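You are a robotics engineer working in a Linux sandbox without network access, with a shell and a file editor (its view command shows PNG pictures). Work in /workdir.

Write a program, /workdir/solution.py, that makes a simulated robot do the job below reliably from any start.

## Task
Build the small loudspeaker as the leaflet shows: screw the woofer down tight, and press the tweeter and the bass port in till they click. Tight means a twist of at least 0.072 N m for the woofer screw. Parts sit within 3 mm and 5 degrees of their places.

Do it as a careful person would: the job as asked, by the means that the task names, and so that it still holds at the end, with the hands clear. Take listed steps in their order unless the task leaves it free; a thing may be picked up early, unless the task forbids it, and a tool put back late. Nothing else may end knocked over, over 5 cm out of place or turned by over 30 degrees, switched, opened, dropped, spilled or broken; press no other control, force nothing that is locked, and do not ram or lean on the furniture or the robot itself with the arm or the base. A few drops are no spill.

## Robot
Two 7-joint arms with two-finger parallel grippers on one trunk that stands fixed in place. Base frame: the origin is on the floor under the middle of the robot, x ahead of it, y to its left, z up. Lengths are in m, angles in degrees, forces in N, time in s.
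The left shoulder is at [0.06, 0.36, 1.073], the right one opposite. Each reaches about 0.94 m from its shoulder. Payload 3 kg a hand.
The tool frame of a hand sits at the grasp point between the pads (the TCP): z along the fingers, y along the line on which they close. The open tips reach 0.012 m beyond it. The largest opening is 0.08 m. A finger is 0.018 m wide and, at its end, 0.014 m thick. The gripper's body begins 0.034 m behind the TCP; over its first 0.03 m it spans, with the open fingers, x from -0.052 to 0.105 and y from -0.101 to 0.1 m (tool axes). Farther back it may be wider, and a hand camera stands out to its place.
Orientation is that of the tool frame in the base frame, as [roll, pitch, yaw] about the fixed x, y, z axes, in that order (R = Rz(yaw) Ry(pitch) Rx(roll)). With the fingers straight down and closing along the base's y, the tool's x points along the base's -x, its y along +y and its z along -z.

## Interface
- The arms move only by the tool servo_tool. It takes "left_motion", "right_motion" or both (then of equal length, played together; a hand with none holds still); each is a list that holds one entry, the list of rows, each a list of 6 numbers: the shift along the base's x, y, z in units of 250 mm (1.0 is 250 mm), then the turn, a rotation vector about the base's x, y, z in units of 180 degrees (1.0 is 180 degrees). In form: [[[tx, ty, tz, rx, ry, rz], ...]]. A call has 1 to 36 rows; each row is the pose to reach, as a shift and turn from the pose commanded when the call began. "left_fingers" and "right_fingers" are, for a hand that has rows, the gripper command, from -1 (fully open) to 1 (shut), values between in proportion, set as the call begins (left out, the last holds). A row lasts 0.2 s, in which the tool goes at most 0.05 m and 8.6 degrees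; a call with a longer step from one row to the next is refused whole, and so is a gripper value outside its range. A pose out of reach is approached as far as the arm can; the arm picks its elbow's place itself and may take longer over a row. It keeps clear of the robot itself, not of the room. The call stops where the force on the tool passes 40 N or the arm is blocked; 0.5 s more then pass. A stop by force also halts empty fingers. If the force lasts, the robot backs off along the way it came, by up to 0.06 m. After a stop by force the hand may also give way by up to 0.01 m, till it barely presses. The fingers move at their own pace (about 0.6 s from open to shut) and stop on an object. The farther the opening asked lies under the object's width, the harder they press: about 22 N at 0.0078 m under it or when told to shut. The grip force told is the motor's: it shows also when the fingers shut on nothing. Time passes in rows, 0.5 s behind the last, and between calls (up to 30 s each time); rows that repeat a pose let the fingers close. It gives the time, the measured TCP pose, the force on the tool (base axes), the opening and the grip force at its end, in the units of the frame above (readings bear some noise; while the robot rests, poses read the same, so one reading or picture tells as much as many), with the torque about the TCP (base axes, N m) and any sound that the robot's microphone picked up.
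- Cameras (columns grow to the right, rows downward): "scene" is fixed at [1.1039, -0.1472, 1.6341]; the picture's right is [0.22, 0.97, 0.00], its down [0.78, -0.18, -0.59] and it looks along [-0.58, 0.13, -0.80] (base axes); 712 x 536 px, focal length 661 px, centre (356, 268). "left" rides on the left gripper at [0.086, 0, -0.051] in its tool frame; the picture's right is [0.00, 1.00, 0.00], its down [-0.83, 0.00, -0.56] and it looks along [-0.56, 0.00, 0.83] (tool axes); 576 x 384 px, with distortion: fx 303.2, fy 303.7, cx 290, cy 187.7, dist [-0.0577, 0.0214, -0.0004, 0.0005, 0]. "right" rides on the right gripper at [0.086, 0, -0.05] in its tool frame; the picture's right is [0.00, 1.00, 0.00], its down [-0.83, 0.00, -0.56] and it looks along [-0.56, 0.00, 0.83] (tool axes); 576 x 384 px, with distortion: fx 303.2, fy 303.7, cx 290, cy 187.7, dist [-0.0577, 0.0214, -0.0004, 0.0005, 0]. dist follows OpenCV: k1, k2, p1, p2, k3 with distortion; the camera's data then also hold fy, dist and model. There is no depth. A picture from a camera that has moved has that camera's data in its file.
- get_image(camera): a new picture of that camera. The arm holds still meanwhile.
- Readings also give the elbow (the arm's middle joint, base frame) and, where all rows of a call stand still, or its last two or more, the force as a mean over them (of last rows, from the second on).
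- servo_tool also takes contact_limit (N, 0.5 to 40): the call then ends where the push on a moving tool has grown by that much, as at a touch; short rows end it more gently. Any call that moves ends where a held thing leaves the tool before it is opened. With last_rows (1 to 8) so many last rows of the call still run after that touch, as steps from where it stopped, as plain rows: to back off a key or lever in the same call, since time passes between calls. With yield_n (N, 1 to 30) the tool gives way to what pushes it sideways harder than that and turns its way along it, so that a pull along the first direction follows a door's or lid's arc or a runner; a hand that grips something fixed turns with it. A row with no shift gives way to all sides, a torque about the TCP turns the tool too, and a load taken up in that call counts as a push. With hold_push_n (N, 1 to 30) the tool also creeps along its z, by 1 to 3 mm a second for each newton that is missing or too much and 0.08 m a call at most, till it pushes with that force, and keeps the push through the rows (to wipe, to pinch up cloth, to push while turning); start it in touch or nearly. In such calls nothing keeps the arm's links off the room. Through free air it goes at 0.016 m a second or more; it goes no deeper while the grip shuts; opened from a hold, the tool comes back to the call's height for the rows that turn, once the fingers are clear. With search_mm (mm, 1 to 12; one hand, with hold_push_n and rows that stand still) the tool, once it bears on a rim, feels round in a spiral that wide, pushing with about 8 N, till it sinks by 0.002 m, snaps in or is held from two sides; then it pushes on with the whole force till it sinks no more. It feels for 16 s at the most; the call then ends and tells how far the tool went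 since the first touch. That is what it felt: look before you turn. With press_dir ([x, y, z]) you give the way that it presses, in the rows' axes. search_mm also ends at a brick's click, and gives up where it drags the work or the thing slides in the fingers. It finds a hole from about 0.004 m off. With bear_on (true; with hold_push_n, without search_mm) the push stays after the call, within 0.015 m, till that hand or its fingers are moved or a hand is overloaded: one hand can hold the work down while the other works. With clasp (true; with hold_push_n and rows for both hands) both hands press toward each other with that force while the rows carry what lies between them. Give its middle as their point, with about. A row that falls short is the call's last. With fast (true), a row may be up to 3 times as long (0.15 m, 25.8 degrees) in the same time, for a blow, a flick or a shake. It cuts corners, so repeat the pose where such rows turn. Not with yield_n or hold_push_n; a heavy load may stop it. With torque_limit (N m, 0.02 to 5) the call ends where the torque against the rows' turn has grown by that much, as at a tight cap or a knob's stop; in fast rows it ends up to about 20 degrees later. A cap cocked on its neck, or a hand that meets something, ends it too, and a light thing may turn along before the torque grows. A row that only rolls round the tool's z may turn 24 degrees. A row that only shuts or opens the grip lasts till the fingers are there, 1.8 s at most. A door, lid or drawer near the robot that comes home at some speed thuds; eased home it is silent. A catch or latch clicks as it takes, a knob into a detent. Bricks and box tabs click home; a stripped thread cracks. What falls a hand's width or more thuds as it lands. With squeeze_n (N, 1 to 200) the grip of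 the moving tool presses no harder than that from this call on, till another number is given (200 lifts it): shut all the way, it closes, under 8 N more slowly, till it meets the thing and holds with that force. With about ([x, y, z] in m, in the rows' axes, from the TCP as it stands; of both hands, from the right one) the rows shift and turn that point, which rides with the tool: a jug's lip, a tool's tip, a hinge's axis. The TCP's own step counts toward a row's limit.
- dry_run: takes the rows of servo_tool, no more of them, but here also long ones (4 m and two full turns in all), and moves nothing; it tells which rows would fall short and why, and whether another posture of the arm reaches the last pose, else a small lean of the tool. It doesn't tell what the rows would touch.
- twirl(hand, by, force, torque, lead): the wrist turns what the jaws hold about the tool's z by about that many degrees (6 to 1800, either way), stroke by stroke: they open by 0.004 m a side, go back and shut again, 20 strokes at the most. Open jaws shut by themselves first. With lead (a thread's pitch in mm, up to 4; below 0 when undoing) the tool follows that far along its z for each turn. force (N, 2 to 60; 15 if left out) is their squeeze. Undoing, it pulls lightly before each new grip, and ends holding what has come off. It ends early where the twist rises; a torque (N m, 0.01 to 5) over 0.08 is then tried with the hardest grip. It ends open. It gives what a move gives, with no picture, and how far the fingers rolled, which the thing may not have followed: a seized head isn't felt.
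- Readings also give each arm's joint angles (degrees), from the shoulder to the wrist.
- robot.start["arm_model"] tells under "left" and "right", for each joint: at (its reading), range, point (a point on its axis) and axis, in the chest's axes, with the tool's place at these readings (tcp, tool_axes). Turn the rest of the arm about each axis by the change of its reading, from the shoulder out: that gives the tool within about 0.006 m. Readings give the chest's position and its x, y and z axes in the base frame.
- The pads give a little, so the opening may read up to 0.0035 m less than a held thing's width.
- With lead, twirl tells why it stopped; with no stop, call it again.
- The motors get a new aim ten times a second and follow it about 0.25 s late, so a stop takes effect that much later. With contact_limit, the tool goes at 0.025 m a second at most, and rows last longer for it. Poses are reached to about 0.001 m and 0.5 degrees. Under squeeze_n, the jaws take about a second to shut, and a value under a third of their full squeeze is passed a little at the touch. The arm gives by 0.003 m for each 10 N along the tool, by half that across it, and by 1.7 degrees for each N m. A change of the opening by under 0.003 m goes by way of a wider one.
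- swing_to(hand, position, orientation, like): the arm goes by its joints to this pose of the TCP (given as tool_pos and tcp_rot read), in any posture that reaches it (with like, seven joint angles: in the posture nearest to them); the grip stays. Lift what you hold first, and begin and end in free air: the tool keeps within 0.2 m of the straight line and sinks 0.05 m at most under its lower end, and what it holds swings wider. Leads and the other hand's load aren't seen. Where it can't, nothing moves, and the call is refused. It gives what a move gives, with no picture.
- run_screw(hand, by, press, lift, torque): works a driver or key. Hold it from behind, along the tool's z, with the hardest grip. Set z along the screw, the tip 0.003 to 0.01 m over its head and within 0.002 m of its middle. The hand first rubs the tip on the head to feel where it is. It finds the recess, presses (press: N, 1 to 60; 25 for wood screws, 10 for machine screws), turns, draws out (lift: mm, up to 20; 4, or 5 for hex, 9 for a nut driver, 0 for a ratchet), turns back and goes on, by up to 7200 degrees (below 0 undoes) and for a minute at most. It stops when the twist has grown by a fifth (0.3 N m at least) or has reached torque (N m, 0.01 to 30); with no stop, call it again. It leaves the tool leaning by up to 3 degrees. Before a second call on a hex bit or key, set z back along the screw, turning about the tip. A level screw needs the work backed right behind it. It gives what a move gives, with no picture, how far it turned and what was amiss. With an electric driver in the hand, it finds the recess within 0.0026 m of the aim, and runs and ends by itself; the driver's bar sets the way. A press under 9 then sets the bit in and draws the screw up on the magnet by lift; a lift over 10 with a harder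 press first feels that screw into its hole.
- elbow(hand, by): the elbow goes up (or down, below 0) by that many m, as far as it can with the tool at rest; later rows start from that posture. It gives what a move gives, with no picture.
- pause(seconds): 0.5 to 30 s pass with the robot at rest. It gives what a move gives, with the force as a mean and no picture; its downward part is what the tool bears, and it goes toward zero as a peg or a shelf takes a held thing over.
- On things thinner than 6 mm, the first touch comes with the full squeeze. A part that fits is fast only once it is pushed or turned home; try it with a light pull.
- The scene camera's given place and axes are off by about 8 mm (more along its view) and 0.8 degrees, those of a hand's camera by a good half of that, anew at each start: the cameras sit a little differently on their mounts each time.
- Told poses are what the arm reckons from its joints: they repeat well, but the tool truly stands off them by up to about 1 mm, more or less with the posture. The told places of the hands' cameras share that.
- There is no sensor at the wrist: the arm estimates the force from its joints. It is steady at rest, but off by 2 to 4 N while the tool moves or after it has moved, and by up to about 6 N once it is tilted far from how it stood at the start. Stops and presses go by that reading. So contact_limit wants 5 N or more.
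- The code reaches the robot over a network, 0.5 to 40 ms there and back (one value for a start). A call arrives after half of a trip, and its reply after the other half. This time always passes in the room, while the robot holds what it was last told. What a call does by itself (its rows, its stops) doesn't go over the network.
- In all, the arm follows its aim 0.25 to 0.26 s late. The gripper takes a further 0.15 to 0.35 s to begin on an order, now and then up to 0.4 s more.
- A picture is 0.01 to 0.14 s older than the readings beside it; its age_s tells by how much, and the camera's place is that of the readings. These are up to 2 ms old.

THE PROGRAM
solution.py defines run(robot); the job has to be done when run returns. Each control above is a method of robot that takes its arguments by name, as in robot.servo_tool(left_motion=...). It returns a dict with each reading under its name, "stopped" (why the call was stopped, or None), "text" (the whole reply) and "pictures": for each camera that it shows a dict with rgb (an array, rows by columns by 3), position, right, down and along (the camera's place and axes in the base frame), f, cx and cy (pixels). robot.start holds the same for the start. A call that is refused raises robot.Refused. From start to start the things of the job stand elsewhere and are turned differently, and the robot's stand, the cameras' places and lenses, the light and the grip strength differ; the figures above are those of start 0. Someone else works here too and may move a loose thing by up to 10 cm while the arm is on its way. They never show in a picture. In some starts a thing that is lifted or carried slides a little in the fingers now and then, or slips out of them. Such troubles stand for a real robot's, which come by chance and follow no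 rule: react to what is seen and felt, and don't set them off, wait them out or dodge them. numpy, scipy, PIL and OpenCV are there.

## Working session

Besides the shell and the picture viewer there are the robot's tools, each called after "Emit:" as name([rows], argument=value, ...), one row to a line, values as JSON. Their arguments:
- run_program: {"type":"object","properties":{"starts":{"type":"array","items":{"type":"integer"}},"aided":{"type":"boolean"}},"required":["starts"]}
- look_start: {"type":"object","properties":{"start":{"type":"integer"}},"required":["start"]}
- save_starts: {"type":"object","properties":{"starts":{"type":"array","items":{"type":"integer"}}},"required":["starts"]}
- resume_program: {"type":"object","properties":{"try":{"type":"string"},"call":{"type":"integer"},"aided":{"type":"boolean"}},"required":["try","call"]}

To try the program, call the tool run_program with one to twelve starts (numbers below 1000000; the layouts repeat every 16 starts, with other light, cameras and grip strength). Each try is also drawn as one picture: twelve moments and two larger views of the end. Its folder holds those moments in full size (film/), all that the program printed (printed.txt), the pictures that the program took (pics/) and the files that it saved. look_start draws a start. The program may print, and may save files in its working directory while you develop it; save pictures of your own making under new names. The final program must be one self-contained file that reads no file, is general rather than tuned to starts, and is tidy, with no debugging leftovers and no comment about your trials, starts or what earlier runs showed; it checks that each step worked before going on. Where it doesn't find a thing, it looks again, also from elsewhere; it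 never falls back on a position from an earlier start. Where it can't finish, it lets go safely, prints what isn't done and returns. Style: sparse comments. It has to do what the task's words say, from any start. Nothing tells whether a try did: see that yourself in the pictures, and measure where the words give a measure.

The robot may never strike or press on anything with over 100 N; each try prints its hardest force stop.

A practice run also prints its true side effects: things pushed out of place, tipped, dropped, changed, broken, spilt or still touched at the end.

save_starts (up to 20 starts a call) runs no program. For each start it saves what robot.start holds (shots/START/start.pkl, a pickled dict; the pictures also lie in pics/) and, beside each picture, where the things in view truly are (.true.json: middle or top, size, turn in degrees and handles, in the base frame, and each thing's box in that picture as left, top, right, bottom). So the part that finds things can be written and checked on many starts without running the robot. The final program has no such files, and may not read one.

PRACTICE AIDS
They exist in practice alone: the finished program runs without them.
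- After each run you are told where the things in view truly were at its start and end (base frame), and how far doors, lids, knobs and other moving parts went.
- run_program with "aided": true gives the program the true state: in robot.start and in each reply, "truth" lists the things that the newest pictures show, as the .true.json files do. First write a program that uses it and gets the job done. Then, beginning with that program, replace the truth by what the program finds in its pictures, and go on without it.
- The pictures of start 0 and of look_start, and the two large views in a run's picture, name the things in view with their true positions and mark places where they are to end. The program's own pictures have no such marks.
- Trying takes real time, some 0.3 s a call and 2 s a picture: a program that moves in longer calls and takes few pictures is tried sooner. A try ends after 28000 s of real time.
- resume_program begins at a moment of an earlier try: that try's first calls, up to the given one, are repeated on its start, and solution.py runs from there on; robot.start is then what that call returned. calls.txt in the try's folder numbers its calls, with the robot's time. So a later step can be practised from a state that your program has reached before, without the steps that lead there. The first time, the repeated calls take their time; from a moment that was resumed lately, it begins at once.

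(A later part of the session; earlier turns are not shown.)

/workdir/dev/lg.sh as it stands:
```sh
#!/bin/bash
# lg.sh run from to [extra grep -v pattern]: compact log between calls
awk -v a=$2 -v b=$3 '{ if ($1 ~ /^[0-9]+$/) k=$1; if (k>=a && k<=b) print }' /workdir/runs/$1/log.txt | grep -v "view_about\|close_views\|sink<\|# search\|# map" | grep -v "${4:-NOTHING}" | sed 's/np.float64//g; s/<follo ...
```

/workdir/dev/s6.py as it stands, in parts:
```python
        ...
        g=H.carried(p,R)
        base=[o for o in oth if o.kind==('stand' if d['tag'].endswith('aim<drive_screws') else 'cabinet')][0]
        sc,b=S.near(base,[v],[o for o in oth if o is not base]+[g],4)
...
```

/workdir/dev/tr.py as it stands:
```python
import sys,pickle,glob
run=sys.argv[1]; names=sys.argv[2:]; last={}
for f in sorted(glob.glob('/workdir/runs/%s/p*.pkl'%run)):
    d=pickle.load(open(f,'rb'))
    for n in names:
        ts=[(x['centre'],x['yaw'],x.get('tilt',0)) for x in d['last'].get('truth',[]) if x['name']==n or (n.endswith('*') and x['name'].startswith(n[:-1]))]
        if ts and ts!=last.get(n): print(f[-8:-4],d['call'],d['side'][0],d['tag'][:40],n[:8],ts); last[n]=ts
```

```bash
cd /workdir; sed 's/<drive_screws//; s/ q\[[^]]*\]//' runs/078_start200/log.txt | grep -v 'sink<\|move<' | cut -c1-215 | head -80
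```

```text
2 t334.2 r feel<steady [0.5461, -0.1134, 0.843] [179.9, -65.0, 99.2] w0.0458 F[-0.4, 0.8, 0.8] ['touch'] T[-0.29, 0.02, -0.23] other F[-0.5, 1.1, 0.5]
3 t335.3 r feel<steady [0.5461, -0.1137, 0.843] [179.9, -65.0, 99.2] w0.0458 F[0.1, 0.7, 1.3] ['touch'] T[-0.24, -0.03, -0.16] other F[0.3, 0.5, 0.1]
   # place (0, np.float64(3.552713678800501e-15), 0)
6 pic 1 left aim<drive
   # locate 0.66 cabinet err [-2.9  0.2  0. ] yaw 0.2 tilt 0.0/0
   # held 0.82 driver err [-0.8  0.9  0.1] yaw -0.3 tilt 0.3/0
11 t346.0 l feel<run_down<drive [0.5046, -0.057, 1.0328] [-179.9, 0.1, -170.5] w0.0419 F[0.0, -0.1, -2.1] ['touch'] T[0.23, 0.03, -0.19] other F[-0.6, 0.2, 1.3]
12 t347.3 l feel<run_down<drive [0.5047, -0.0571, 1.0328] [-179.9, 0.1, -170.5] w0.0419 F[0.1, 0.9, -0.4] ['touch'] T[0.04, 0.22, -0.12] other F[-1.8, 1.1, 0.7]
13 t349.4 r bear_on<run_down<drive [0.5474, -0.1136, 0.843] [179.9, -65.4, 99.3] w0.0458 F[-2.0, 2.0, 14.8]  T[-0.07, 0.04, -0.35] other F[0.6, 1.6, -1.9]
14 t355.9 l run_down<drive [0.5044, -0.0572, 1.0323] [-179.9, 0.2, -170.5] w0.0419 F[0.1, -0.7, 3.9]  T[0.3, 0.06, -0.03] other F[-0.9, 1.5, 17.0]
15 t362.5 l run_down<drive [0.5041, -0.0573, 1.0297] [-179.9, 0.3, -170.5] w0.0419 F[0.6, 0.4, 4.6]  T[0.12, -0.02, 0.13] other F[-0.7, 1.2, 17.1]
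16 t368.6 l run_down<drive [0.5053, -0.0572, 1.0273] [-179.8, 0.1, -169.9] w0.042 F[0.7, 0.8, -2.9] ['touch'] T[-0.02, -0.15, 0.09] other F[-0.7, 0.8, 17.1]
17 t375.1 l run_down<drive [0.5055, -0.0573, 1.0273] [-179.9, 0.1, -169.4] w0.042 F[-0.4, 1.0, 5.1]  T[-0.05, -0.13, 0.13] other F[-1.3, 1.1, 17.1]
18 t378.3 l run_down<drive [0.505, -0.0575, 1.0277] [-179.8, 0.2, -169.7] w0.042 F[-0.5, 0.6, -1.7] ['touch'] T[0.13, -0.42, -0.01] other F[-1.0, 0.8, 17.0]
   # run_down True sunk 8.7
19 t379.2 l rise<drive [0.5052, -0.0572, 1.0566] [-179.9, 0.3, -169.6] w0.042 F[0.2, 0.3, -4.1]  T[0.07, -0.21, -0.24] other F[-1.7, 0.9, 16.4]
   # place (0, np.float64(5.329070518200751e-15), 0)
21 pic 2 left aim<drive
   # locate 0.72 cabinet err [-2.7  0.3  0. ] yaw 0.2 tilt 0.0/0
   # held 0.72 driver err [-0.5  0.7 -1. ] yaw -0.9 tilt 0.1/0
26 t386.2 l feel<run_down<drive [0.5555, 0.0141, 1.0332] [-179.7, 0.4, -171.1] w0.042 F[1.1, -0.4, -1.9] ['touch'] T[0.02, -0.18, 0.12] other F[-2.1, 0.8, 15.8]
27 t387.7 l feel<run_down<drive [0.5556, 0.0131, 1.0333] [179.9, 0.3, -171.2] w0.042 F[0.1, 0.4, -2.1] ['touch'] T[-0.15, -0.27, -0.09] other F[-2.6, 0.5, 16.3]
28 t394.2 l run_down<drive [0.5551, 0.0133, 1.0322] [179.9, 0.2, -171.2] w0.0419 F[-0.2, -0.4, 1.8]  T[-0.21, -0.4, -0.09] other F[-2.5, 0.8, 16.3]
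29 t400.8 l run_down<drive [0.5549, 0.0133, 1.0302] [-180.0, 0.3, -171.1] w0.0419 F[-1.2, 0.9, 5.3]  T[-0.19, -0.31, 0.2] other F[-2.2, 0.7, 15.6]
30 t407.3 l run_down<drive [0.5548, 0.0134, 1.0275] [-180.0, 0.2, -171.1] w0.0419 F[2.0, -0.4, 4.6]  T[-0.14, 0.01, 0.02] other F[-2.6, 0.8, 15.2]
31 t409.1 l run_down<drive [0.5553, 0.0134, 1.0271] [179.9, 0.0, -170.7] w0.042 F[0.7, 1.2, -3.4] ['touch'] T[-0.08, 0.03, 0.0] other F[-3.2, 0.3, 16.2]
32 t415.7 l run_down<drive [0.5557, 0.0132, 1.027] [179.9, 0.0, -170.5] w0.042 F[-1.6, 0.7, 5.0]  T[0.02, 0.03, 0.36] other F[-0.7, 1.3, 15.0]
33 t416.6 l run_down<drive [0.5552, 0.0133, 1.0269] [180.0, 0.3, -170.6] w0.042 F[-1.3, -0.3, -4.1] ['touch'] T[0.09, -0.17, -0.11] other F[-1.6, 2.2, 16.1]
   # run_down True sunk 9.1
34 t417.5 l rise<drive [0.5555, 0.0134, 1.0553] [180.0, 0.2, -170.7] w0.042 F[-0.2, -0.1, -4.3]  T[0.16, -0.17, -0.02] other F[-2.2, 2.3, 17.3]
   # place (0, np.float64(8.881784197001252e-15), 0)
36 pic 3 left aim<drive
   # locate 0.65 cabinet err [-3.  0.  0.] yaw 0.2 tilt 0.0/0
   # held 0.82 driver err [-0.7  0.9 -0.6] yaw -0.7 tilt 0.4/1
41 t424.4 l feel<run_down<drive [0.4945, 0.0051, 1.0324] [-179.5, 0.0, -171.2] w0.042 F[0.4, 0.3, -2.4] ['touch'] T[0.09, -0.2, 0.13] other F[-1.7, 0.1, 17.1]
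42 t425.7 l feel<run_down<drive [0.4944, 0.0051, 1.0322] [-179.5, 0.0, -171.2] w0.042 F[1.0, 0.5, -3.4] ['touch'] T[0.16, -0.12, 0.08] other F[-1.2, 0.5, 16.8]
43 t432.2 l run_down<drive [0.4944, 0.0053, 1.0312] [-179.5, 0.0, -171.1] w0.042 F[0.5, 0.2, 3.5]  T[0.12, -0.11, -0.06] other F[-0.9, 0.4, 17.1]
44 t438.8 l run_down<drive [0.4946, 0.0049, 1.0292] [-179.6, -0.1, -171.1] w0.042 F[0.8, -1.2, 5.8]  T[0.59, 0.08, 0.17] other F[-0.7, 0.7, 16.2]
45 t445.8 l run_down<drive [0.495, 0.0052, 1.0273] [-179.5, -0.2, -170.3] w0.042 F[-0.6, 0.7, 1.2] ['stopped in row 30 (left hand): the force on the tool passed its limit at 40 N (the readings are from after the sto
46 t447.9 r bear_on<run_down<drive [0.5492, -0.1129, 0.8431] [179.8, -65.8, 99.4] w0.0458 F[-2.0, 0.9, 16.0]  T[0.0, 0.04, -0.12] other F[-0.3, -0.9, -2.7]
47 t454.4 l run_down<drive [0.4955, 0.0051, 1.0264] [-179.5, -0.2, -169.9] w0.042 F[-0.7, -0.6, 2.8]  T[0.48, -0.12, 0.17] other F[-2.8, 1.0, 16.0]
48 t457.2 l run_down<drive [0.4951, 0.0052, 1.0268] [-179.4, 0.0, -170.1] w0.042 F[-0.6, -0.7, -2.8] ['touch'] T[0.13, -0.28, 0.08] other F[-3.1, 0.2, 15.6]
   # run_down True sunk 8.7
49 t458.1 l rise<drive [0.4959, 0.0053, 1.0545] [-179.4, 0.0, -170.0] w0.042 F[0.7, 1.1, -3.5]  T[-0.08, -0.07, -0.11] other F[-2.2, 0.2, 15.9]
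   # place (0, np.float64(1.7763568394002505e-15), 0)
51 pic 4 left aim<drive
   # locate 0.74 cabinet err [-2.8  0.4 -0. ] yaw 0.1 tilt 0.0/0
   # held 0.78 driver err [-0.6  0.6 -1.2] yaw -0.9 tilt 0.2/0
56 t465.0 l feel<run_down<drive [0.5662, -0.0475, 1.0317] [-179.8, 0.0, -171.1] w0.042 F[0.8, -1.1, -2.7] ['touch'] T[0.09, -0.39, 0.13] other F[-2.2, -0.6, 15.2]
57 t466.5 l feel<run_down<drive [0.5664, -0.0476, 1.0318] [-179.8, 0.0, -171.1] w0.042 F[-0.3, -0.3, -2.8] ['touch'] T[0.09, -0.39, 0.11] other F[-2.0, -0.4, 15.4]
58 t473.1 l run_down<drive [0.5661, -0.0474, 1.0304] [-179.8, 0.0, -171.0] w0.042 F[0.6, -0.6, 2.0]  T[0.0, -0.31, 0.07] other F[-2.1, -0.1, 15.1]
59 t479.6 l run_down<drive [0.5658, -0.0475, 1.0286] [-179.8, 0.0, -171.0] w0.042 F[2.6, 0.1, 4.2]  T[-0.01, -0.13, 0.25] other F[-1.9, -0.4, 15.0]
60 t486.1 l run_down<drive [0.5662, -0.0476, 1.0262] [-179.9, -0.1, -171.0] w0.0419 F[0.5, -0.1, 4.1]  T[-0.06, -0.28, 0.18] other F[-1.5, -0.1, 15.5]
61 t487.9 l run_down<drive [0.566, -0.0474, 1.0259] [-179.9, -0.3, -170.2] w0.042 F[-0.2, -0.1, -2.0] ['stopped in row 7 (left hand): the force on the tool passed its limit at 40 N (the readings are from after the s
62 t490.0 r bear_on<run_down<drive [0.5502, -0.1127, 0.843] [179.8, -66.2, 99.4] w0.0458 F[-2.0, 0.8, 15.5]  T[0.02, 0.06, -0.48] other F[-0.8, 0.7, -3.9]
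63 t496.9 l run_down<drive [0.566, -0.0472, 1.0263] [-179.7, 0.2, -169.3] w0.0419 F[-1.2, 0.2, 1.0] ['stopped in row 30 (left hand): the force on the tool passed its limit at 40 N (the readings are from after the st
   # run_down True sunk 8.3
64 t497.8 l rise<drive [0.5668, -0.0471, 1.0538] [-179.7, 0.2, -169.3] w0.0419 F[0.2, -0.4, -4.8]  T[0.08, -0.1, -0.14] other F[-1.6, 1.4, 0.9]
65 t499.6 r rise [0.5504, -0.1133, 0.8649] [179.8, -66.1, 99.4] w0.0458 F[-2.6, 1.7, -0.9] 
   # place (0, np.float64(0.9435677455940779), 0)
68 pic 5 left aim<insert<stow_driver
   # locate 0.12 stand err [-2.   0.2 -0. ] yaw 0.0 tilt 0.0/0
   # held 0.86 driver err [-0.2  0.2 -0.9] yaw -0.1 tilt 0.4/0
73 t511.3 l feel<insert<stow_driver [0.7225, 0.1377, 0.9853] [179.7, -0.1, -171.6] w0.0419 F[0.5, -0.6, -3.0] 
74 t515.9 l feel<insert<stow_driver [0.7224, 0.1376, 0.9281] [179.6, -0.1, -171.6] w0.0419 F[1.0, 1.1, -3.0] 
75 t517.6 l fingers<release<stow_driver [0.7224, 0.1377, 0.9281] [-179.9, -0.2, -171.6] w0.0529 F[0.1, -0.3, 0.6] 
76 t518.9 l rise<release<stow_driver [0.7223, 0.1376, 0.9578] [-179.9, -0.2, -171.7] w0.0529 F[0.1, 0.4, -1.3] 
77 pic 6 left stow_driver
   # locate 0.70 driver err [-0.8  0.8 -0. ] yaw 0.3 tilt 0.0/0
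81 pic 7 right close_views<check_screws
83 pic 8 right close_views<check_screws
   # in_seat 0.60 screw err [-2.7  0.6 -0.3] yaw 51.1 tilt 0.1/0 off [-0.2 -0.3 -0.3] 0.0
   # in_seat 0.57 screw err [-1.9  0.8 -0.6] yaw -32.9 tilt 0.1/0 off [ 0.2 -0.1 -0.6] 0.0
   # in_seat 0.60 screw err [-2.1  1.1 -0.4] yaw -79.9 tilt 0.1/0 off [ 0.2  0.1 -0.4] 0.0
   # in_seat 0.60 screw err [-1.9  0.5 -0.6] yaw 13.1 tilt 0.1/0 off [ 0.3 -0.2 -0.6] 0.0
85 t537.4 r swing_home<park [0.4802, -0.3797, 1.2002] [-180.0, 0.1, 179.8] w0.0458 F[-0.7, 1.0, 0.3] 
```

```bash
cd /workdir && cut -c1-260 runs/076_start210/printed.txt | head -60; grep -n "SETBACK" runs/076_start210/log.txt | cut -c1-160
```

```text
  call 84 move<follow_route<travel<aim<i ['stopped in row 7 (right hand): the held thing left the tool; the commanded pose is now the']
Setback: Trouble('the woofer left the fingers') call 85 pic 31 ['fit', 'insert', 'aim', 'travel', 'go', 'follow_route', 'move', 'servo']
  call 212 move<follow_route<travel<aim<g ['heard: thud, thud', 'stopped in row 7 (right hand): the held thing left the tool; the commanded pose is now the']
Setback: Trouble('the screw left the fingers') call 213 pic 60 ['fit', 'gauge_beside', 'aim', 'travel', 'go', 'follow_route', 'move', 'servo']
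  call 276 move<follow_route<travel<aim<g ['heard: thud']
Setback: Trouble('the screw left the fingers') call 277 pic 80 ['fit', 'gauge_beside', 'aim', 'travel', 'go', 'follow_route', 'move', 'servo']
Setback: Trouble('the screw left the fingers') call 345 pic 102 ['fit', 'empty_hands', 'set_down', 'put_down', 'reach', 'travel', 'go', 'follow_route', 'move', 'servo']
  call 415 fingers<grasp<take<fetch<fit ['stopped in row 1 (right hand): the force on the tool passed its limit at 40 N (the reading']
Setback: Trouble('the screw is not in sight') call 446 pic 131 ['fit', 'fetch', 'one']
Setback: Trouble('the screw is not where it was seen') call 505 pic 151 ['fit', 'fetch', 'lay_out', 'take', 'grasp', 'locate']
Setback: Trouble('the screw is not in sight') call 559 pic 172 ['fit', 'fetch', 'one']
Setback: Trouble('the screw is not in sight') call 625 pic 193 ['fit', 'fetch', 'one']
Setback: Trouble('the screw is not in sight') call 659 pic 206 ['fit', 'fetch', 'one']
Setback: Trouble('the screw is not in sight') call 722 pic 229 ['fit', 'fetch', 'one']
Setback: Trouble('the screw is not in sight') call 782 pic 252 ['fit', 'fetch', 'one']
Not done: put the screws in; put the stand back; drive the screws; check the screws; set the tweeter in; press the tweeter home; set the bass port in; press the bass port home.
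calls 784 t 1880.0
94:   # SETBACK Trouble('the woofer left the fingers') 
261:   # SETBACK Trouble('the screw left the fingers') 
334:   # SETBACK Trouble('the screw left the fingers') 
409:   # SETBACK Trouble('the screw left the fingers') 
526:   # SETBACK Trouble('the screw is not in sight') 
591:   # SETBACK Trouble('the screw is not where it was seen') 
650:   # SETBACK Trouble('the screw is not in sight') 
721:   # SETBACK Trouble('the screw is not in sight') 
761:   # SETBACK Trouble('the screw is not in sight') 
831:   # SETBACK Trouble('the screw is not in sight') 
898:   # SETBACK Trouble('the screw is not in sight') 
```

View /workdir/runs/076_start210/film.png

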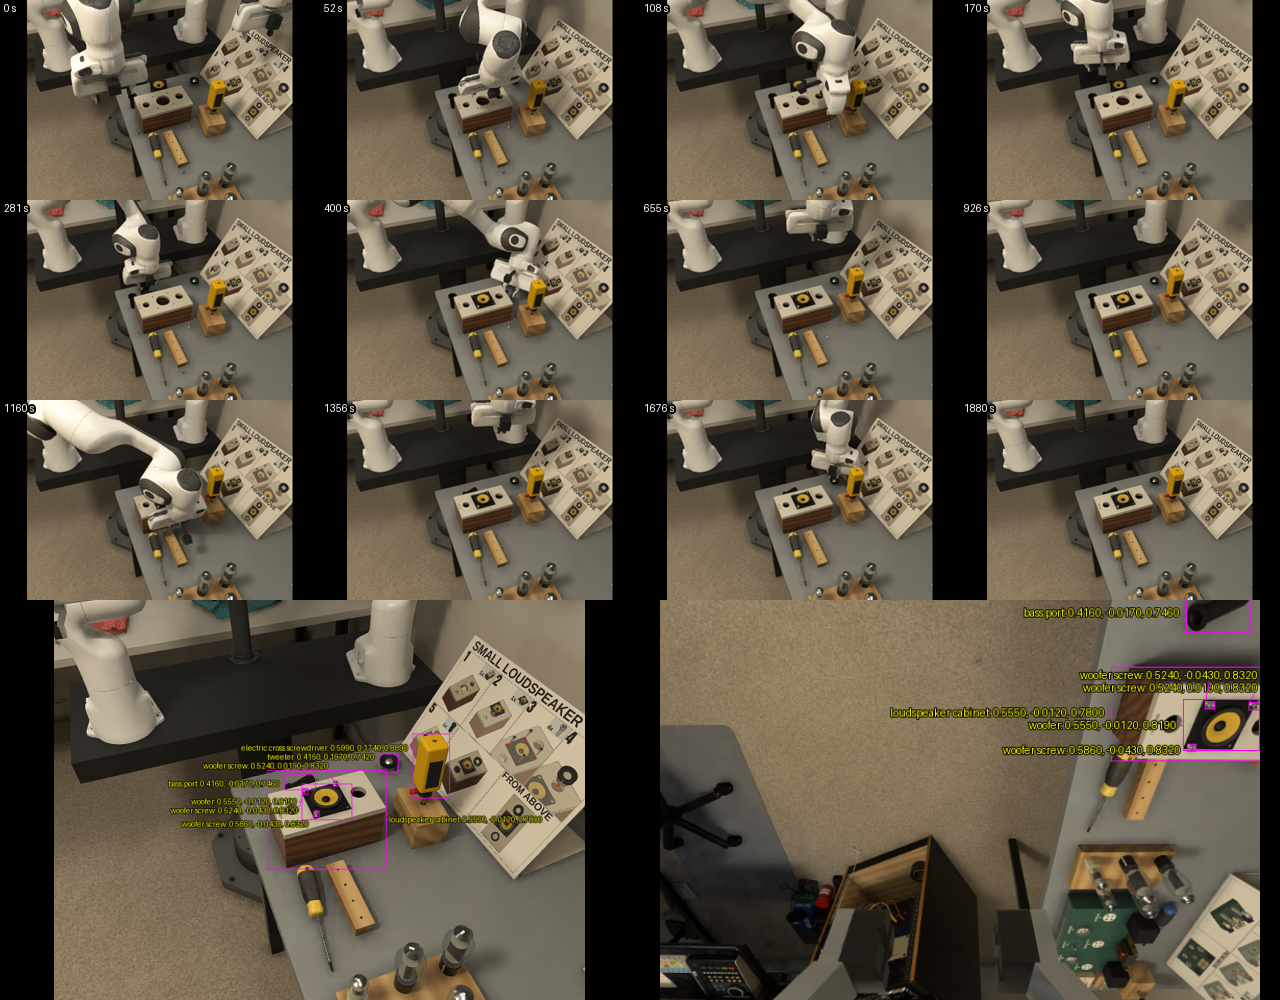

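```bash
cd /workdir && W=210 dev/lg.sh 076_start210 195 425 'survey|calibrate|swing_home|park' | sed 's/ q\[[^]]*\]//'; python dev/tr.py 076_start210 'bass port' | tail -8
```

```text
197 r feel [0.5209,0.0203,0.8554] [-179.4,-34.7,-43.0] w0.0078 ['touch']
198 r feel [0.521,0.0208,0.8495] [-179.4,-34.6,-43.0] w0.0078 
199 r feel [0.5206,0.0203,0.8481] [-179.3,-34.6,-43.0] w0.0078 
200 pic 58 right still_upright
   # held 0.28 screw err [ 0.3  1.  -0.1] yaw -15.3 tilt 0.3/1
201 r fingers<release<fit [0.5207,0.02,0.8478] [-179.3,-34.6,-43.0] w0.0189 
202 r rise<release<fit [0.5211,0.0204,0.8779] [-179.3,-34.6,-43.0] w0.0189 
203 pic 59 right fit
   # locate 0.79 cabinet err [-0.1 -0.2  0. ] yaw -0.3 tilt 0.0/0
   # in_seat 0.50 screw err [0.  0.3 0.6] yaw -23.3 tilt 0.0/0 off [-0.   0.3  0.6] -0.0
204 r move<reach<approach<grasp<take [0.5809,-0.0987,0.8641] [-179.8,-38.8,155.7] w0.0189 
205 r move<reach<approach<grasp<take [0.6031,-0.1393,0.7839] [179.6,-40.0,100.3] w0.0189 
206 pic 60 right grasp<take
   # locate 0.51 screw err [-0.6 -1.7  0. ] yaw -79.0 tilt 0.0/0
207 r feel<grasp<take [0.6025,-0.1403,0.7597] [179.6,-39.9,100.2] w0.0189 
208 r feel<grasp<take [0.6024,-0.1411,0.7546] [179.6,-39.9,100.2] w0.0189 
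209 r fingers<grasp<take [0.6022,-0.141,0.7545] [179.6,-39.9,100.2] w0.0078 
210 r fingers<grasp<take [0.6022,-0.141,0.7545] [179.6,-39.9,100.2] w0.0078 
   # place (0,(120.00000000000001),(0.002))
211 r move<aim<gauge_beside<fit [0.6014,-0.1407,0.8735] [179.7,-39.9,100.1] w0.0078 
212 r move<aim<gauge_beside<fit [0.5783,-0.1125,0.8742] [179.5,-39.9,133.6] w0.0 ['heard: thud,thud','stopped in row 7 (right hand): the held thing left the tool; the commanded pose is n
213 r move<aim<gauge_beside<fit [0.5782,-0.1137,0.8741] [179.5,-39.9,133.4] w0.01 
   # SETBACK Trouble('the screw left the fingers') 
257 r move<park<reach<approach<grasp<drag<make_room [0.4798,-0.3801,1.1994] [180.0,-0.1,-179.9] w0.01 
258 r swing_home<park<reach<approach<grasp<drag<make_room [0.4802,-0.3806,1.1998] [180.0,0.0,180.0] w0.01 
259 l move<reach<approach<grasp<drag<make_room [0.6586,0.1453,0.9596] [179.6,0.0,173.5] w0.064 
260 pic 78 left grasp<drag<make_room
   # locate 0.55 driver err [-0.7  0.2 -0. ] yaw -1.9 tilt 0.0/0
261 l feel<grasp<drag<make_room [0.6587,0.1468,0.9355] [179.6,0.0,173.5] w0.064 
262 l feel<grasp<drag<make_room [0.6583,0.1458,0.9306] [179.6,0.0,173.5] w0.064 
263 l fingers<grasp<drag<make_room [0.6583,0.1461,0.9307] [179.7,0.0,173.5] w0.0422 
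264 l fingers<grasp<drag<make_room [0.6583,0.1461,0.9307] [179.7,0.0,173.5] w0.0422 
265 l move<drag<make_room [0.5984,0.1759,0.9306] [179.9,0.3,173.5] w0.0418 
266 l fingers<release<drag<make_room [0.5975,0.176,0.9306] [179.8,-0.2,173.5] w0.0529 
267 l rise<release<drag<make_room [0.5977,0.1761,0.9606] [179.8,-0.2,173.5] w0.0529 
268 pic 79 left drag<make_room
   # locate 0.04 stand err [-1.3  0.6 -0. ] yaw -0.1 tilt 0.0/0
269 l move<reach<approach<grasp<take [0.5984,0.176,0.9923] [179.8,-0.2,173.5] w0.0529 
270 l move<reach<approach<grasp<take [0.6426,0.065,0.7834] [179.7,-35.0,170.4] w0.0189 
271 pic 80 left grasp<take
   # locate 0.54 screw err [0.  0.9 0. ] yaw -26.0 tilt 0.0/0
272 l feel<grasp<take [0.6427,0.0671,0.7579] [179.7,-34.9,170.4] w0.0189 
273 l feel<grasp<take [0.6431,0.066,0.7524] [179.7,-35.0,170.4] w0.0189 
274 l fingers<grasp<take [0.6433,0.0662,0.7525] [179.7,-35.0,170.4] w0.0081 
275 l fingers<grasp<take [0.6433,0.0662,0.7525] [179.7,-35.0,170.4] w0.0081 
   # place (0,(55.99999999999997),(0.002))
276 l move<aim<gauge_beside<fit [0.6428,0.0665,0.9481] [179.7,-34.9,170.4] w0.0 ['heard: thud']
277 l move<aim<gauge_beside<fit [0.6431,0.0665,0.9477] [179.7,-35.0,170.4] w0.01 
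   # SETBACK Trouble('the screw left the fingers') 
335 r move<reach<approach<grasp<take [0.6856,0.0374,0.7823] [-179.9,0.2,-10.0] w0.0159 
336 pic 102 right grasp<take
   # locate 0.44 screw err [1.2 0.4 0. ] yaw 63.0 tilt 180.0/180
337 r feel<grasp<take [0.6839,0.0399,0.7576] [-179.8,0.1,-9.9] w0.0159 
338 r feel<grasp<take [0.6846,0.0398,0.752] [-179.7,0.1,-9.9] w0.0159 
339 r fingers<grasp<take [0.6846,0.0398,0.7519] [-179.8,0.1,-9.9] w0.003 
340 r fingers<grasp<take [0.6846,0.0398,0.7519] [-179.8,0.1,-9.9] w0.003 
   # way_to_place raised NoWay('no way to place the screw') last share 0.44
341 r move<reach<put_down<set_down<empty_hands<fit [0.6843,0.0402,0.933] [-179.8,-0.1,-9.9] w0.003 
342 r move<reach<put_down<set_down<empty_hands<fit [0.6122,-0.0295,0.9314] [-179.8,-22.6,-169.1] w0.003 
343 r move<reach<put_down<set_down<empty_hands<fit [0.7375,0.0328,0.8852] [179.8,-35.1,105.0] w0.003 
344 r move<reach<put_down<set_down<empty_hands<fit [0.7371,0.0329,0.7645] [179.9,-35.0,105.0] w0.0 
345 r move<reach<put_down<set_down<empty_hands<fit [0.7371,0.0329,0.7645] [179.9,-35.0,105.0] w0.01 
   # SETBACK Trouble('the screw left the fingers') 
410 r move<reach<approach<grasp<take [0.4502,-0.0893,0.8669] [179.8,-14.8,-0.1] w0.01 
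411 r move<reach<approach<grasp<take [0.7349,0.0521,0.778] [-179.8,4.8,-89.4] w0.0189 
412 r feel<grasp<take [0.7347,0.0511,0.7535] [-179.9,4.7,-89.4] w0.0189 
413 r feel<grasp<take [0.7347,0.051,0.7469] [-179.9,4.7,-89.4] w0.0189 
414 r feel<grasp<take [0.735,0.0516,0.7425] [-179.9,4.7,-89.4] w0.0189 
415 r fingers<grasp<take [0.7347,0.0515,0.7424] [-180.0,4.7,-89.4] w0.0111 ['stopped in row 1 (right hand): the force on the tool passed its limit at 40 N (the readings are from after th
416 r fingers<grasp<take [0.7347,0.0515,0.7424] [-180.0,4.6,-89.4] w0.0078 
417 r fingers<grasp<take [0.7347,0.0515,0.7424] [-180.0,4.7,-89.4] w0.0078 
418 r move<reach<comb<fit [0.735,0.0513,0.8762] [179.9,4.6,-89.4] w0.0078 
419 r move<reach<comb<fit [0.4815,-0.0121,0.8472] [179.9,-40.3,-179.8] w0.0078 
420 pic 126 right comb<fit
   # locate 0.65 cabinet err [ 0.7 -1.5  0. ] yaw -0.3 tilt 0.0/0
421 r comb<fit [0.4823,-0.0124,0.8459] [-180.0,-40.3,179.7] w0.0085 
422 r comb<fit [0.5089,-0.0132,0.8453] [180.0,-40.3,-179.8] w0.0085 
423 r fingers<comb<fit [0.509,-0.0134,0.8454] [180.0,-40.3,-179.8] w0.0078 
424 r fingers<comb<fit [0.509,-0.0134,0.8453] [180.0,-40.3,-179.8] w0.0078 
425 r rise<comb<fit [0.5091,-0.0132,0.8661] [180.0,-40.3,-179.8] w0.0078 
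p001 3 r view_about<survey<look_round bass por [([0.458, -0.108, 0.762], -94.0, 0)]
p124 406 r close_views<clear_doubts<look_round bass por [([0.416, -0.017, 0.746], -146.0, 85)]
```

```bash
cd /workdir && W=230 dev/lg.sh 076_start210 423 510 'survey|calibrate|swing_home|park' | sed 's/ q\[[^]]*\]//'; python dev/tr.py 076_start210 'woofer screw' | tail -22 | cut -c1-330;  W=330 dev/lg.sh 076_start210 345 410 'survey|calibrate|swing_home|park' | sed 's/ q\[[^]]*\]//'
```

```text
423 r fingers<comb<fit [0.509,-0.0134,0.8454] [180.0,-40.3,-179.8] w0.0078 
424 r fingers<comb<fit [0.509,-0.0134,0.8453] [180.0,-40.3,-179.8] w0.0078 
425 r rise<comb<fit [0.5091,-0.0132,0.8661] [180.0,-40.3,-179.8] w0.0078 
426 pic 127 right comb<fit
   # held 0.31 screw err [ 1.6 -0.4  0.1] yaw -18.8 tilt 29.4/30
   # place (0,(-136.0),(0.002))
427 r move<aim<gauge_beside<fit [0.5084,-0.0134,0.8799] [180.0,-40.3,-179.9] w0.0078 
428 r move<aim<gauge_beside<fit [0.5124,-0.0426,0.8707] [-179.7,-10.9,-136.5] w0.0078 
429 pic 128 right aim<gauge_beside<fit
   # locate 0.76 cabinet err [ 0.8 -0.8 -0. ] yaw -0.3 tilt 0.0/0
   # held 0.40 screw err [ 1.1  0.  -0. ] yaw -16.4 tilt 0.5/0
430 r move<aim<gauge_beside<fit [0.5123,-0.043,0.8691] [-179.7,-11.0,-136.6] w0.0078 
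432 r feel<gauge<gauge<gauge_beside<fit [0.5118,-0.0415,0.8557] [-179.7,-11.0,-136.5] w0.0078 ['touch']
433 r feel<gauge<gauge<gauge_beside<fit [0.512,-0.0414,0.8557] [-179.7,-11.0,-136.6] w0.0078 ['touch']
434 r rise<gauge<gauge<gauge_beside<fit [0.512,-0.0417,0.8713] [-179.9,-11.5,-136.5] w0.0078 
   # gauge -0.0 True
435 r move<aim [0.5246,-0.042,0.8727] [-179.7,-11.0,-136.2] w0.0078 
436 pic 129 right aim
   # locate 0.69 cabinet err [ 0.8 -0.7 -0. ] yaw -0.2 tilt 0.0/0
   # held 0.43 screw err [ 0.4 -0.5  0.1] yaw -16.1 tilt 0.7/0
437 r move<aim [0.5247,-0.0421,0.8728] [-179.7,-12.1,-136.2] w0.0078 
441 r feel [0.5257,-0.0422,0.8526] [-179.8,-11.9,-136.2] w0.0078 
442 r feel [0.5258,-0.0422,0.8501] [-179.8,-11.9,-136.2] w0.0078 
443 pic 130 right still_upright
   # held 0.32 screw err [ 1.2 -0.6  0.4] yaw -16.2 tilt 0.3/1
444 r fingers<release<fit [0.5257,-0.0422,0.8501] [-179.8,-11.9,-136.2] w0.0189 
445 r rise<release<fit [0.5253,-0.0422,0.8797] [-179.8,-11.9,-136.2] w0.0189 
446 pic 131 right fit
   # locate 0.69 cabinet err [ 1.  -0.6 -0. ] yaw -0.3 tilt 0.0/0
   # in_seat 0.56 screw err [ 0.7 -0.7 -0.1] yaw -60.3 tilt 0.1/0 off [-0.1 -0.2 -0.1] 0.0
   # SETBACK Trouble('the screw is not in sight') 
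501 l move<park<reach<approach<grasp<take<lay_out [0.4738,0.2927,1.2076] [179.9,0.9,143.0] w0.01 
502 l move<park<reach<approach<grasp<take<lay_out [0.5005,0.3094,1.2897] [-179.7,0.2,179.9] w0.01 
503 l swing_home<park<reach<approach<grasp<take<lay_out [0.5,0.31,1.2901] [-179.7,0.1,179.7] w0.01 
504 r move<reach<approach<grasp<take<lay_out [0.5711,0.0193,0.8787] [179.9,0.1,-120.0] w0.0318 
505 pic 151 right grasp<take<lay_out
   # locate raised Trouble('the screw is not where it was seen') last share 0.16
   # SETBACK Trouble('the screw is not where it was seen') 
p151 505 r grasp<take<lay_out<fetch<fit woofer s [([0.633, -0.315, 0.003], -151.0, 81), ([0.524, 0.019, 0.832], -157.0, 0), ([0.524, -0.043, 0.832], 60.0, 0), ([0.586, -0.043, 0.832], -106.0, 0)]
p156 515 r view_about<survey<look_round woofer s [([0.633, -0.315, 0.003], -151.0, 81), ([0.524, -0.043, 0.832], 60.0, 0), ([0.586, -0.043, 0.832], -106.0, 0)]
p157 519 l view_about<survey<look_round woofer s [([0.633, -0.315, 0.003], -151.0, 81), ([0.524, 0.019, 0.832], -157.0, 0), ([0.524, -0.043, 0.832], 60.0, 0), ([0.586, -0.043, 0.832], -106.0, 0)]
p160 525 l view_about<survey<look_round woofer s [([0.633, -0.315, 0.003], -151.0, 81), ([0.524, -0.043, 0.832], 60.0, 0), ([0.586, -0.043, 0.832], -106.0, 0)]
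p161 529 r close_views<clear_doubts<look_round woofer s [([0.633, -0.315, 0.003], -151.0, 81), ([0.524, 0.019, 0.832], -157.0, 0), ([0.524, -0.043, 0.832], 60.0, 0), ([0.586, -0.043, 0.832], -106.0, 0)]
p163 534 r close_views<clear_doubts<look_round woofer s [([0.633, -0.315, 0.003], -151.0, 81), ([0.524, -0.043, 0.832], 60.0, 0), ([0.586, -0.043, 0.832], -106.0, 0)]
p165 541 r close_views<clear_doubts<look_round woofer s [([0.633, -0.315, 0.003], -151.0, 81), ([0.524, 0.019, 0.832], -157.0, 0), ([0.524, -0.043, 0.832], 60.0, 0), ([0.586, -0.043, 0.832], -106.0, 0)]
p176 567 r view_about<survey<look_round woofer s [([0.633, -0.315, 0.003], -151.0, 81), ([0.524, -0.043, 0.832], 60.0, 0), ([0.586, -0.043, 0.832], -106.0, 0)]
p178 573 l view_about<survey<look_round woofer s [([0.633, -0.315, 0.003], -151.0, 81), ([0.524, 0.019, 0.832], -157.0, 0), ([0.524, -0.043, 0.832], 60.0, 0), ([0.586, -0.043, 0.832], -106.0, 0)]
p181 579 l view_about<survey<look_round woofer s [([0.633, -0.315, 0.003], -151.0, 81), ([0.524, -0.043, 0.832], 60.0, 0), ([0.586, -0.043, 0.832], -106.0, 0)]
p182 584 r close_views<clear_doubts<look_round woofer s [([0.633, -0.315, 0.003], -151.0, 81), ([0.524, 0.019, 0.832], -157.0, 0), ([0.524, -0.043, 0.832], 60.0, 0), ([0.586, -0.043, 0.832], -106.0, 0)]
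p184 588 r close_views<clear_doubts<look_round woofer s [([0.633, -0.315, 0.003], -151.0, 81), ([0.524, -0.043, 0.832], 60.0, 0), ([0.586, -0.043, 0.832], -106.0, 0)]
p188 606 l close_views<clear_doubts<look_round woofer s [([0.633, -0.315, 0.003], -151.0, 81), ([0.524, 0.019, 0.832], -157.0, 0), ([0.524, -0.043, 0.832], 60.0, 0), ([0.586, -0.043, 0.832], -106.0, 0)]
p201 645 l view_about<survey<look_round woofer s [([0.633, -0.315, 0.003], -151.0, 81), ([0.524, -0.043, 0.832], 60.0, 0), ([0.586, -0.043, 0.832], -106.0, 0)]
p207 664 r view_about<survey<look_round woofer s [([0.633, -0.315, 0.003], -151.0, 81), ([0.524, 0.019, 0.832], -157.0, 0), ([0.524, -0.043, 0.832], 60.0, 0), ([0.586, -0.043, 0.832], -106.0, 0)]
p211 672 r view_about<survey<look_round woofer s [([0.633, -0.315, 0.003], -151.0, 81), ([0.524, -0.043, 0.832], 60.0, 0), ([0.586, -0.043, 0.832], -106.0, 0)]
p212 677 l view_about<survey<look_round woofer s [([0.633, -0.315, 0.003], -151.0, 81), ([0.524, 0.019, 0.832], -157.0, 0), ([0.524, -0.043, 0.832], 60.0, 0), ([0.586, -0.043, 0.832], -106.0, 0)]
p215 683 l view_about<survey<look_round woofer s [([0.633, -0.315, 0.003], -151.0, 81), ([0.524, -0.043, 0.832], 60.0, 0), ([0.586, -0.043, 0.832], -106.0, 0)]
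p230 724 r view_about<survey<look_round woofer s [([0.633, -0.315, 0.003], -151.0, 81), ([0.524, 0.019, 0.832], -157.0, 0), ([0.524, -0.043, 0.832], 60.0, 0), ([0.586, -0.043, 0.832], -106.0, 0)]
p233 730 r view_about<survey<look_round woofer s [([0.633, -0.315, 0.003], -151.0, 81), ([0.524, -0.043, 0.832], 60.0, 0), ([0.586, -0.043, 0.832], -106.0, 0)]
p235 736 l view_about<survey<look_round woofer s [([0.633, -0.315, 0.003], -151.0, 81), ([0.524, 0.019, 0.832], -157.0, 0), ([0.524, -0.043, 0.832], 60.0, 0), ([0.586, -0.043, 0.832], -106.0, 0)]
p238 742 l view_about<survey<look_round woofer s [([0.633, -0.315, 0.003], -151.0, 81), ([0.524, -0.043, 0.832], 60.0, 0), ([0.586, -0.043, 0.832], -106.0, 0)]
345 r move<reach<put_down<set_down<empty_hands<fit [0.7371,0.0329,0.7645] [179.9,-35.0,105.0] w0.01 
   # SETBACK Trouble('the screw left the fingers') 
410 r move<reach<approach<grasp<take [0.4502,-0.0893,0.8669] [179.8,-14.8,-0.1] w0.01 
```

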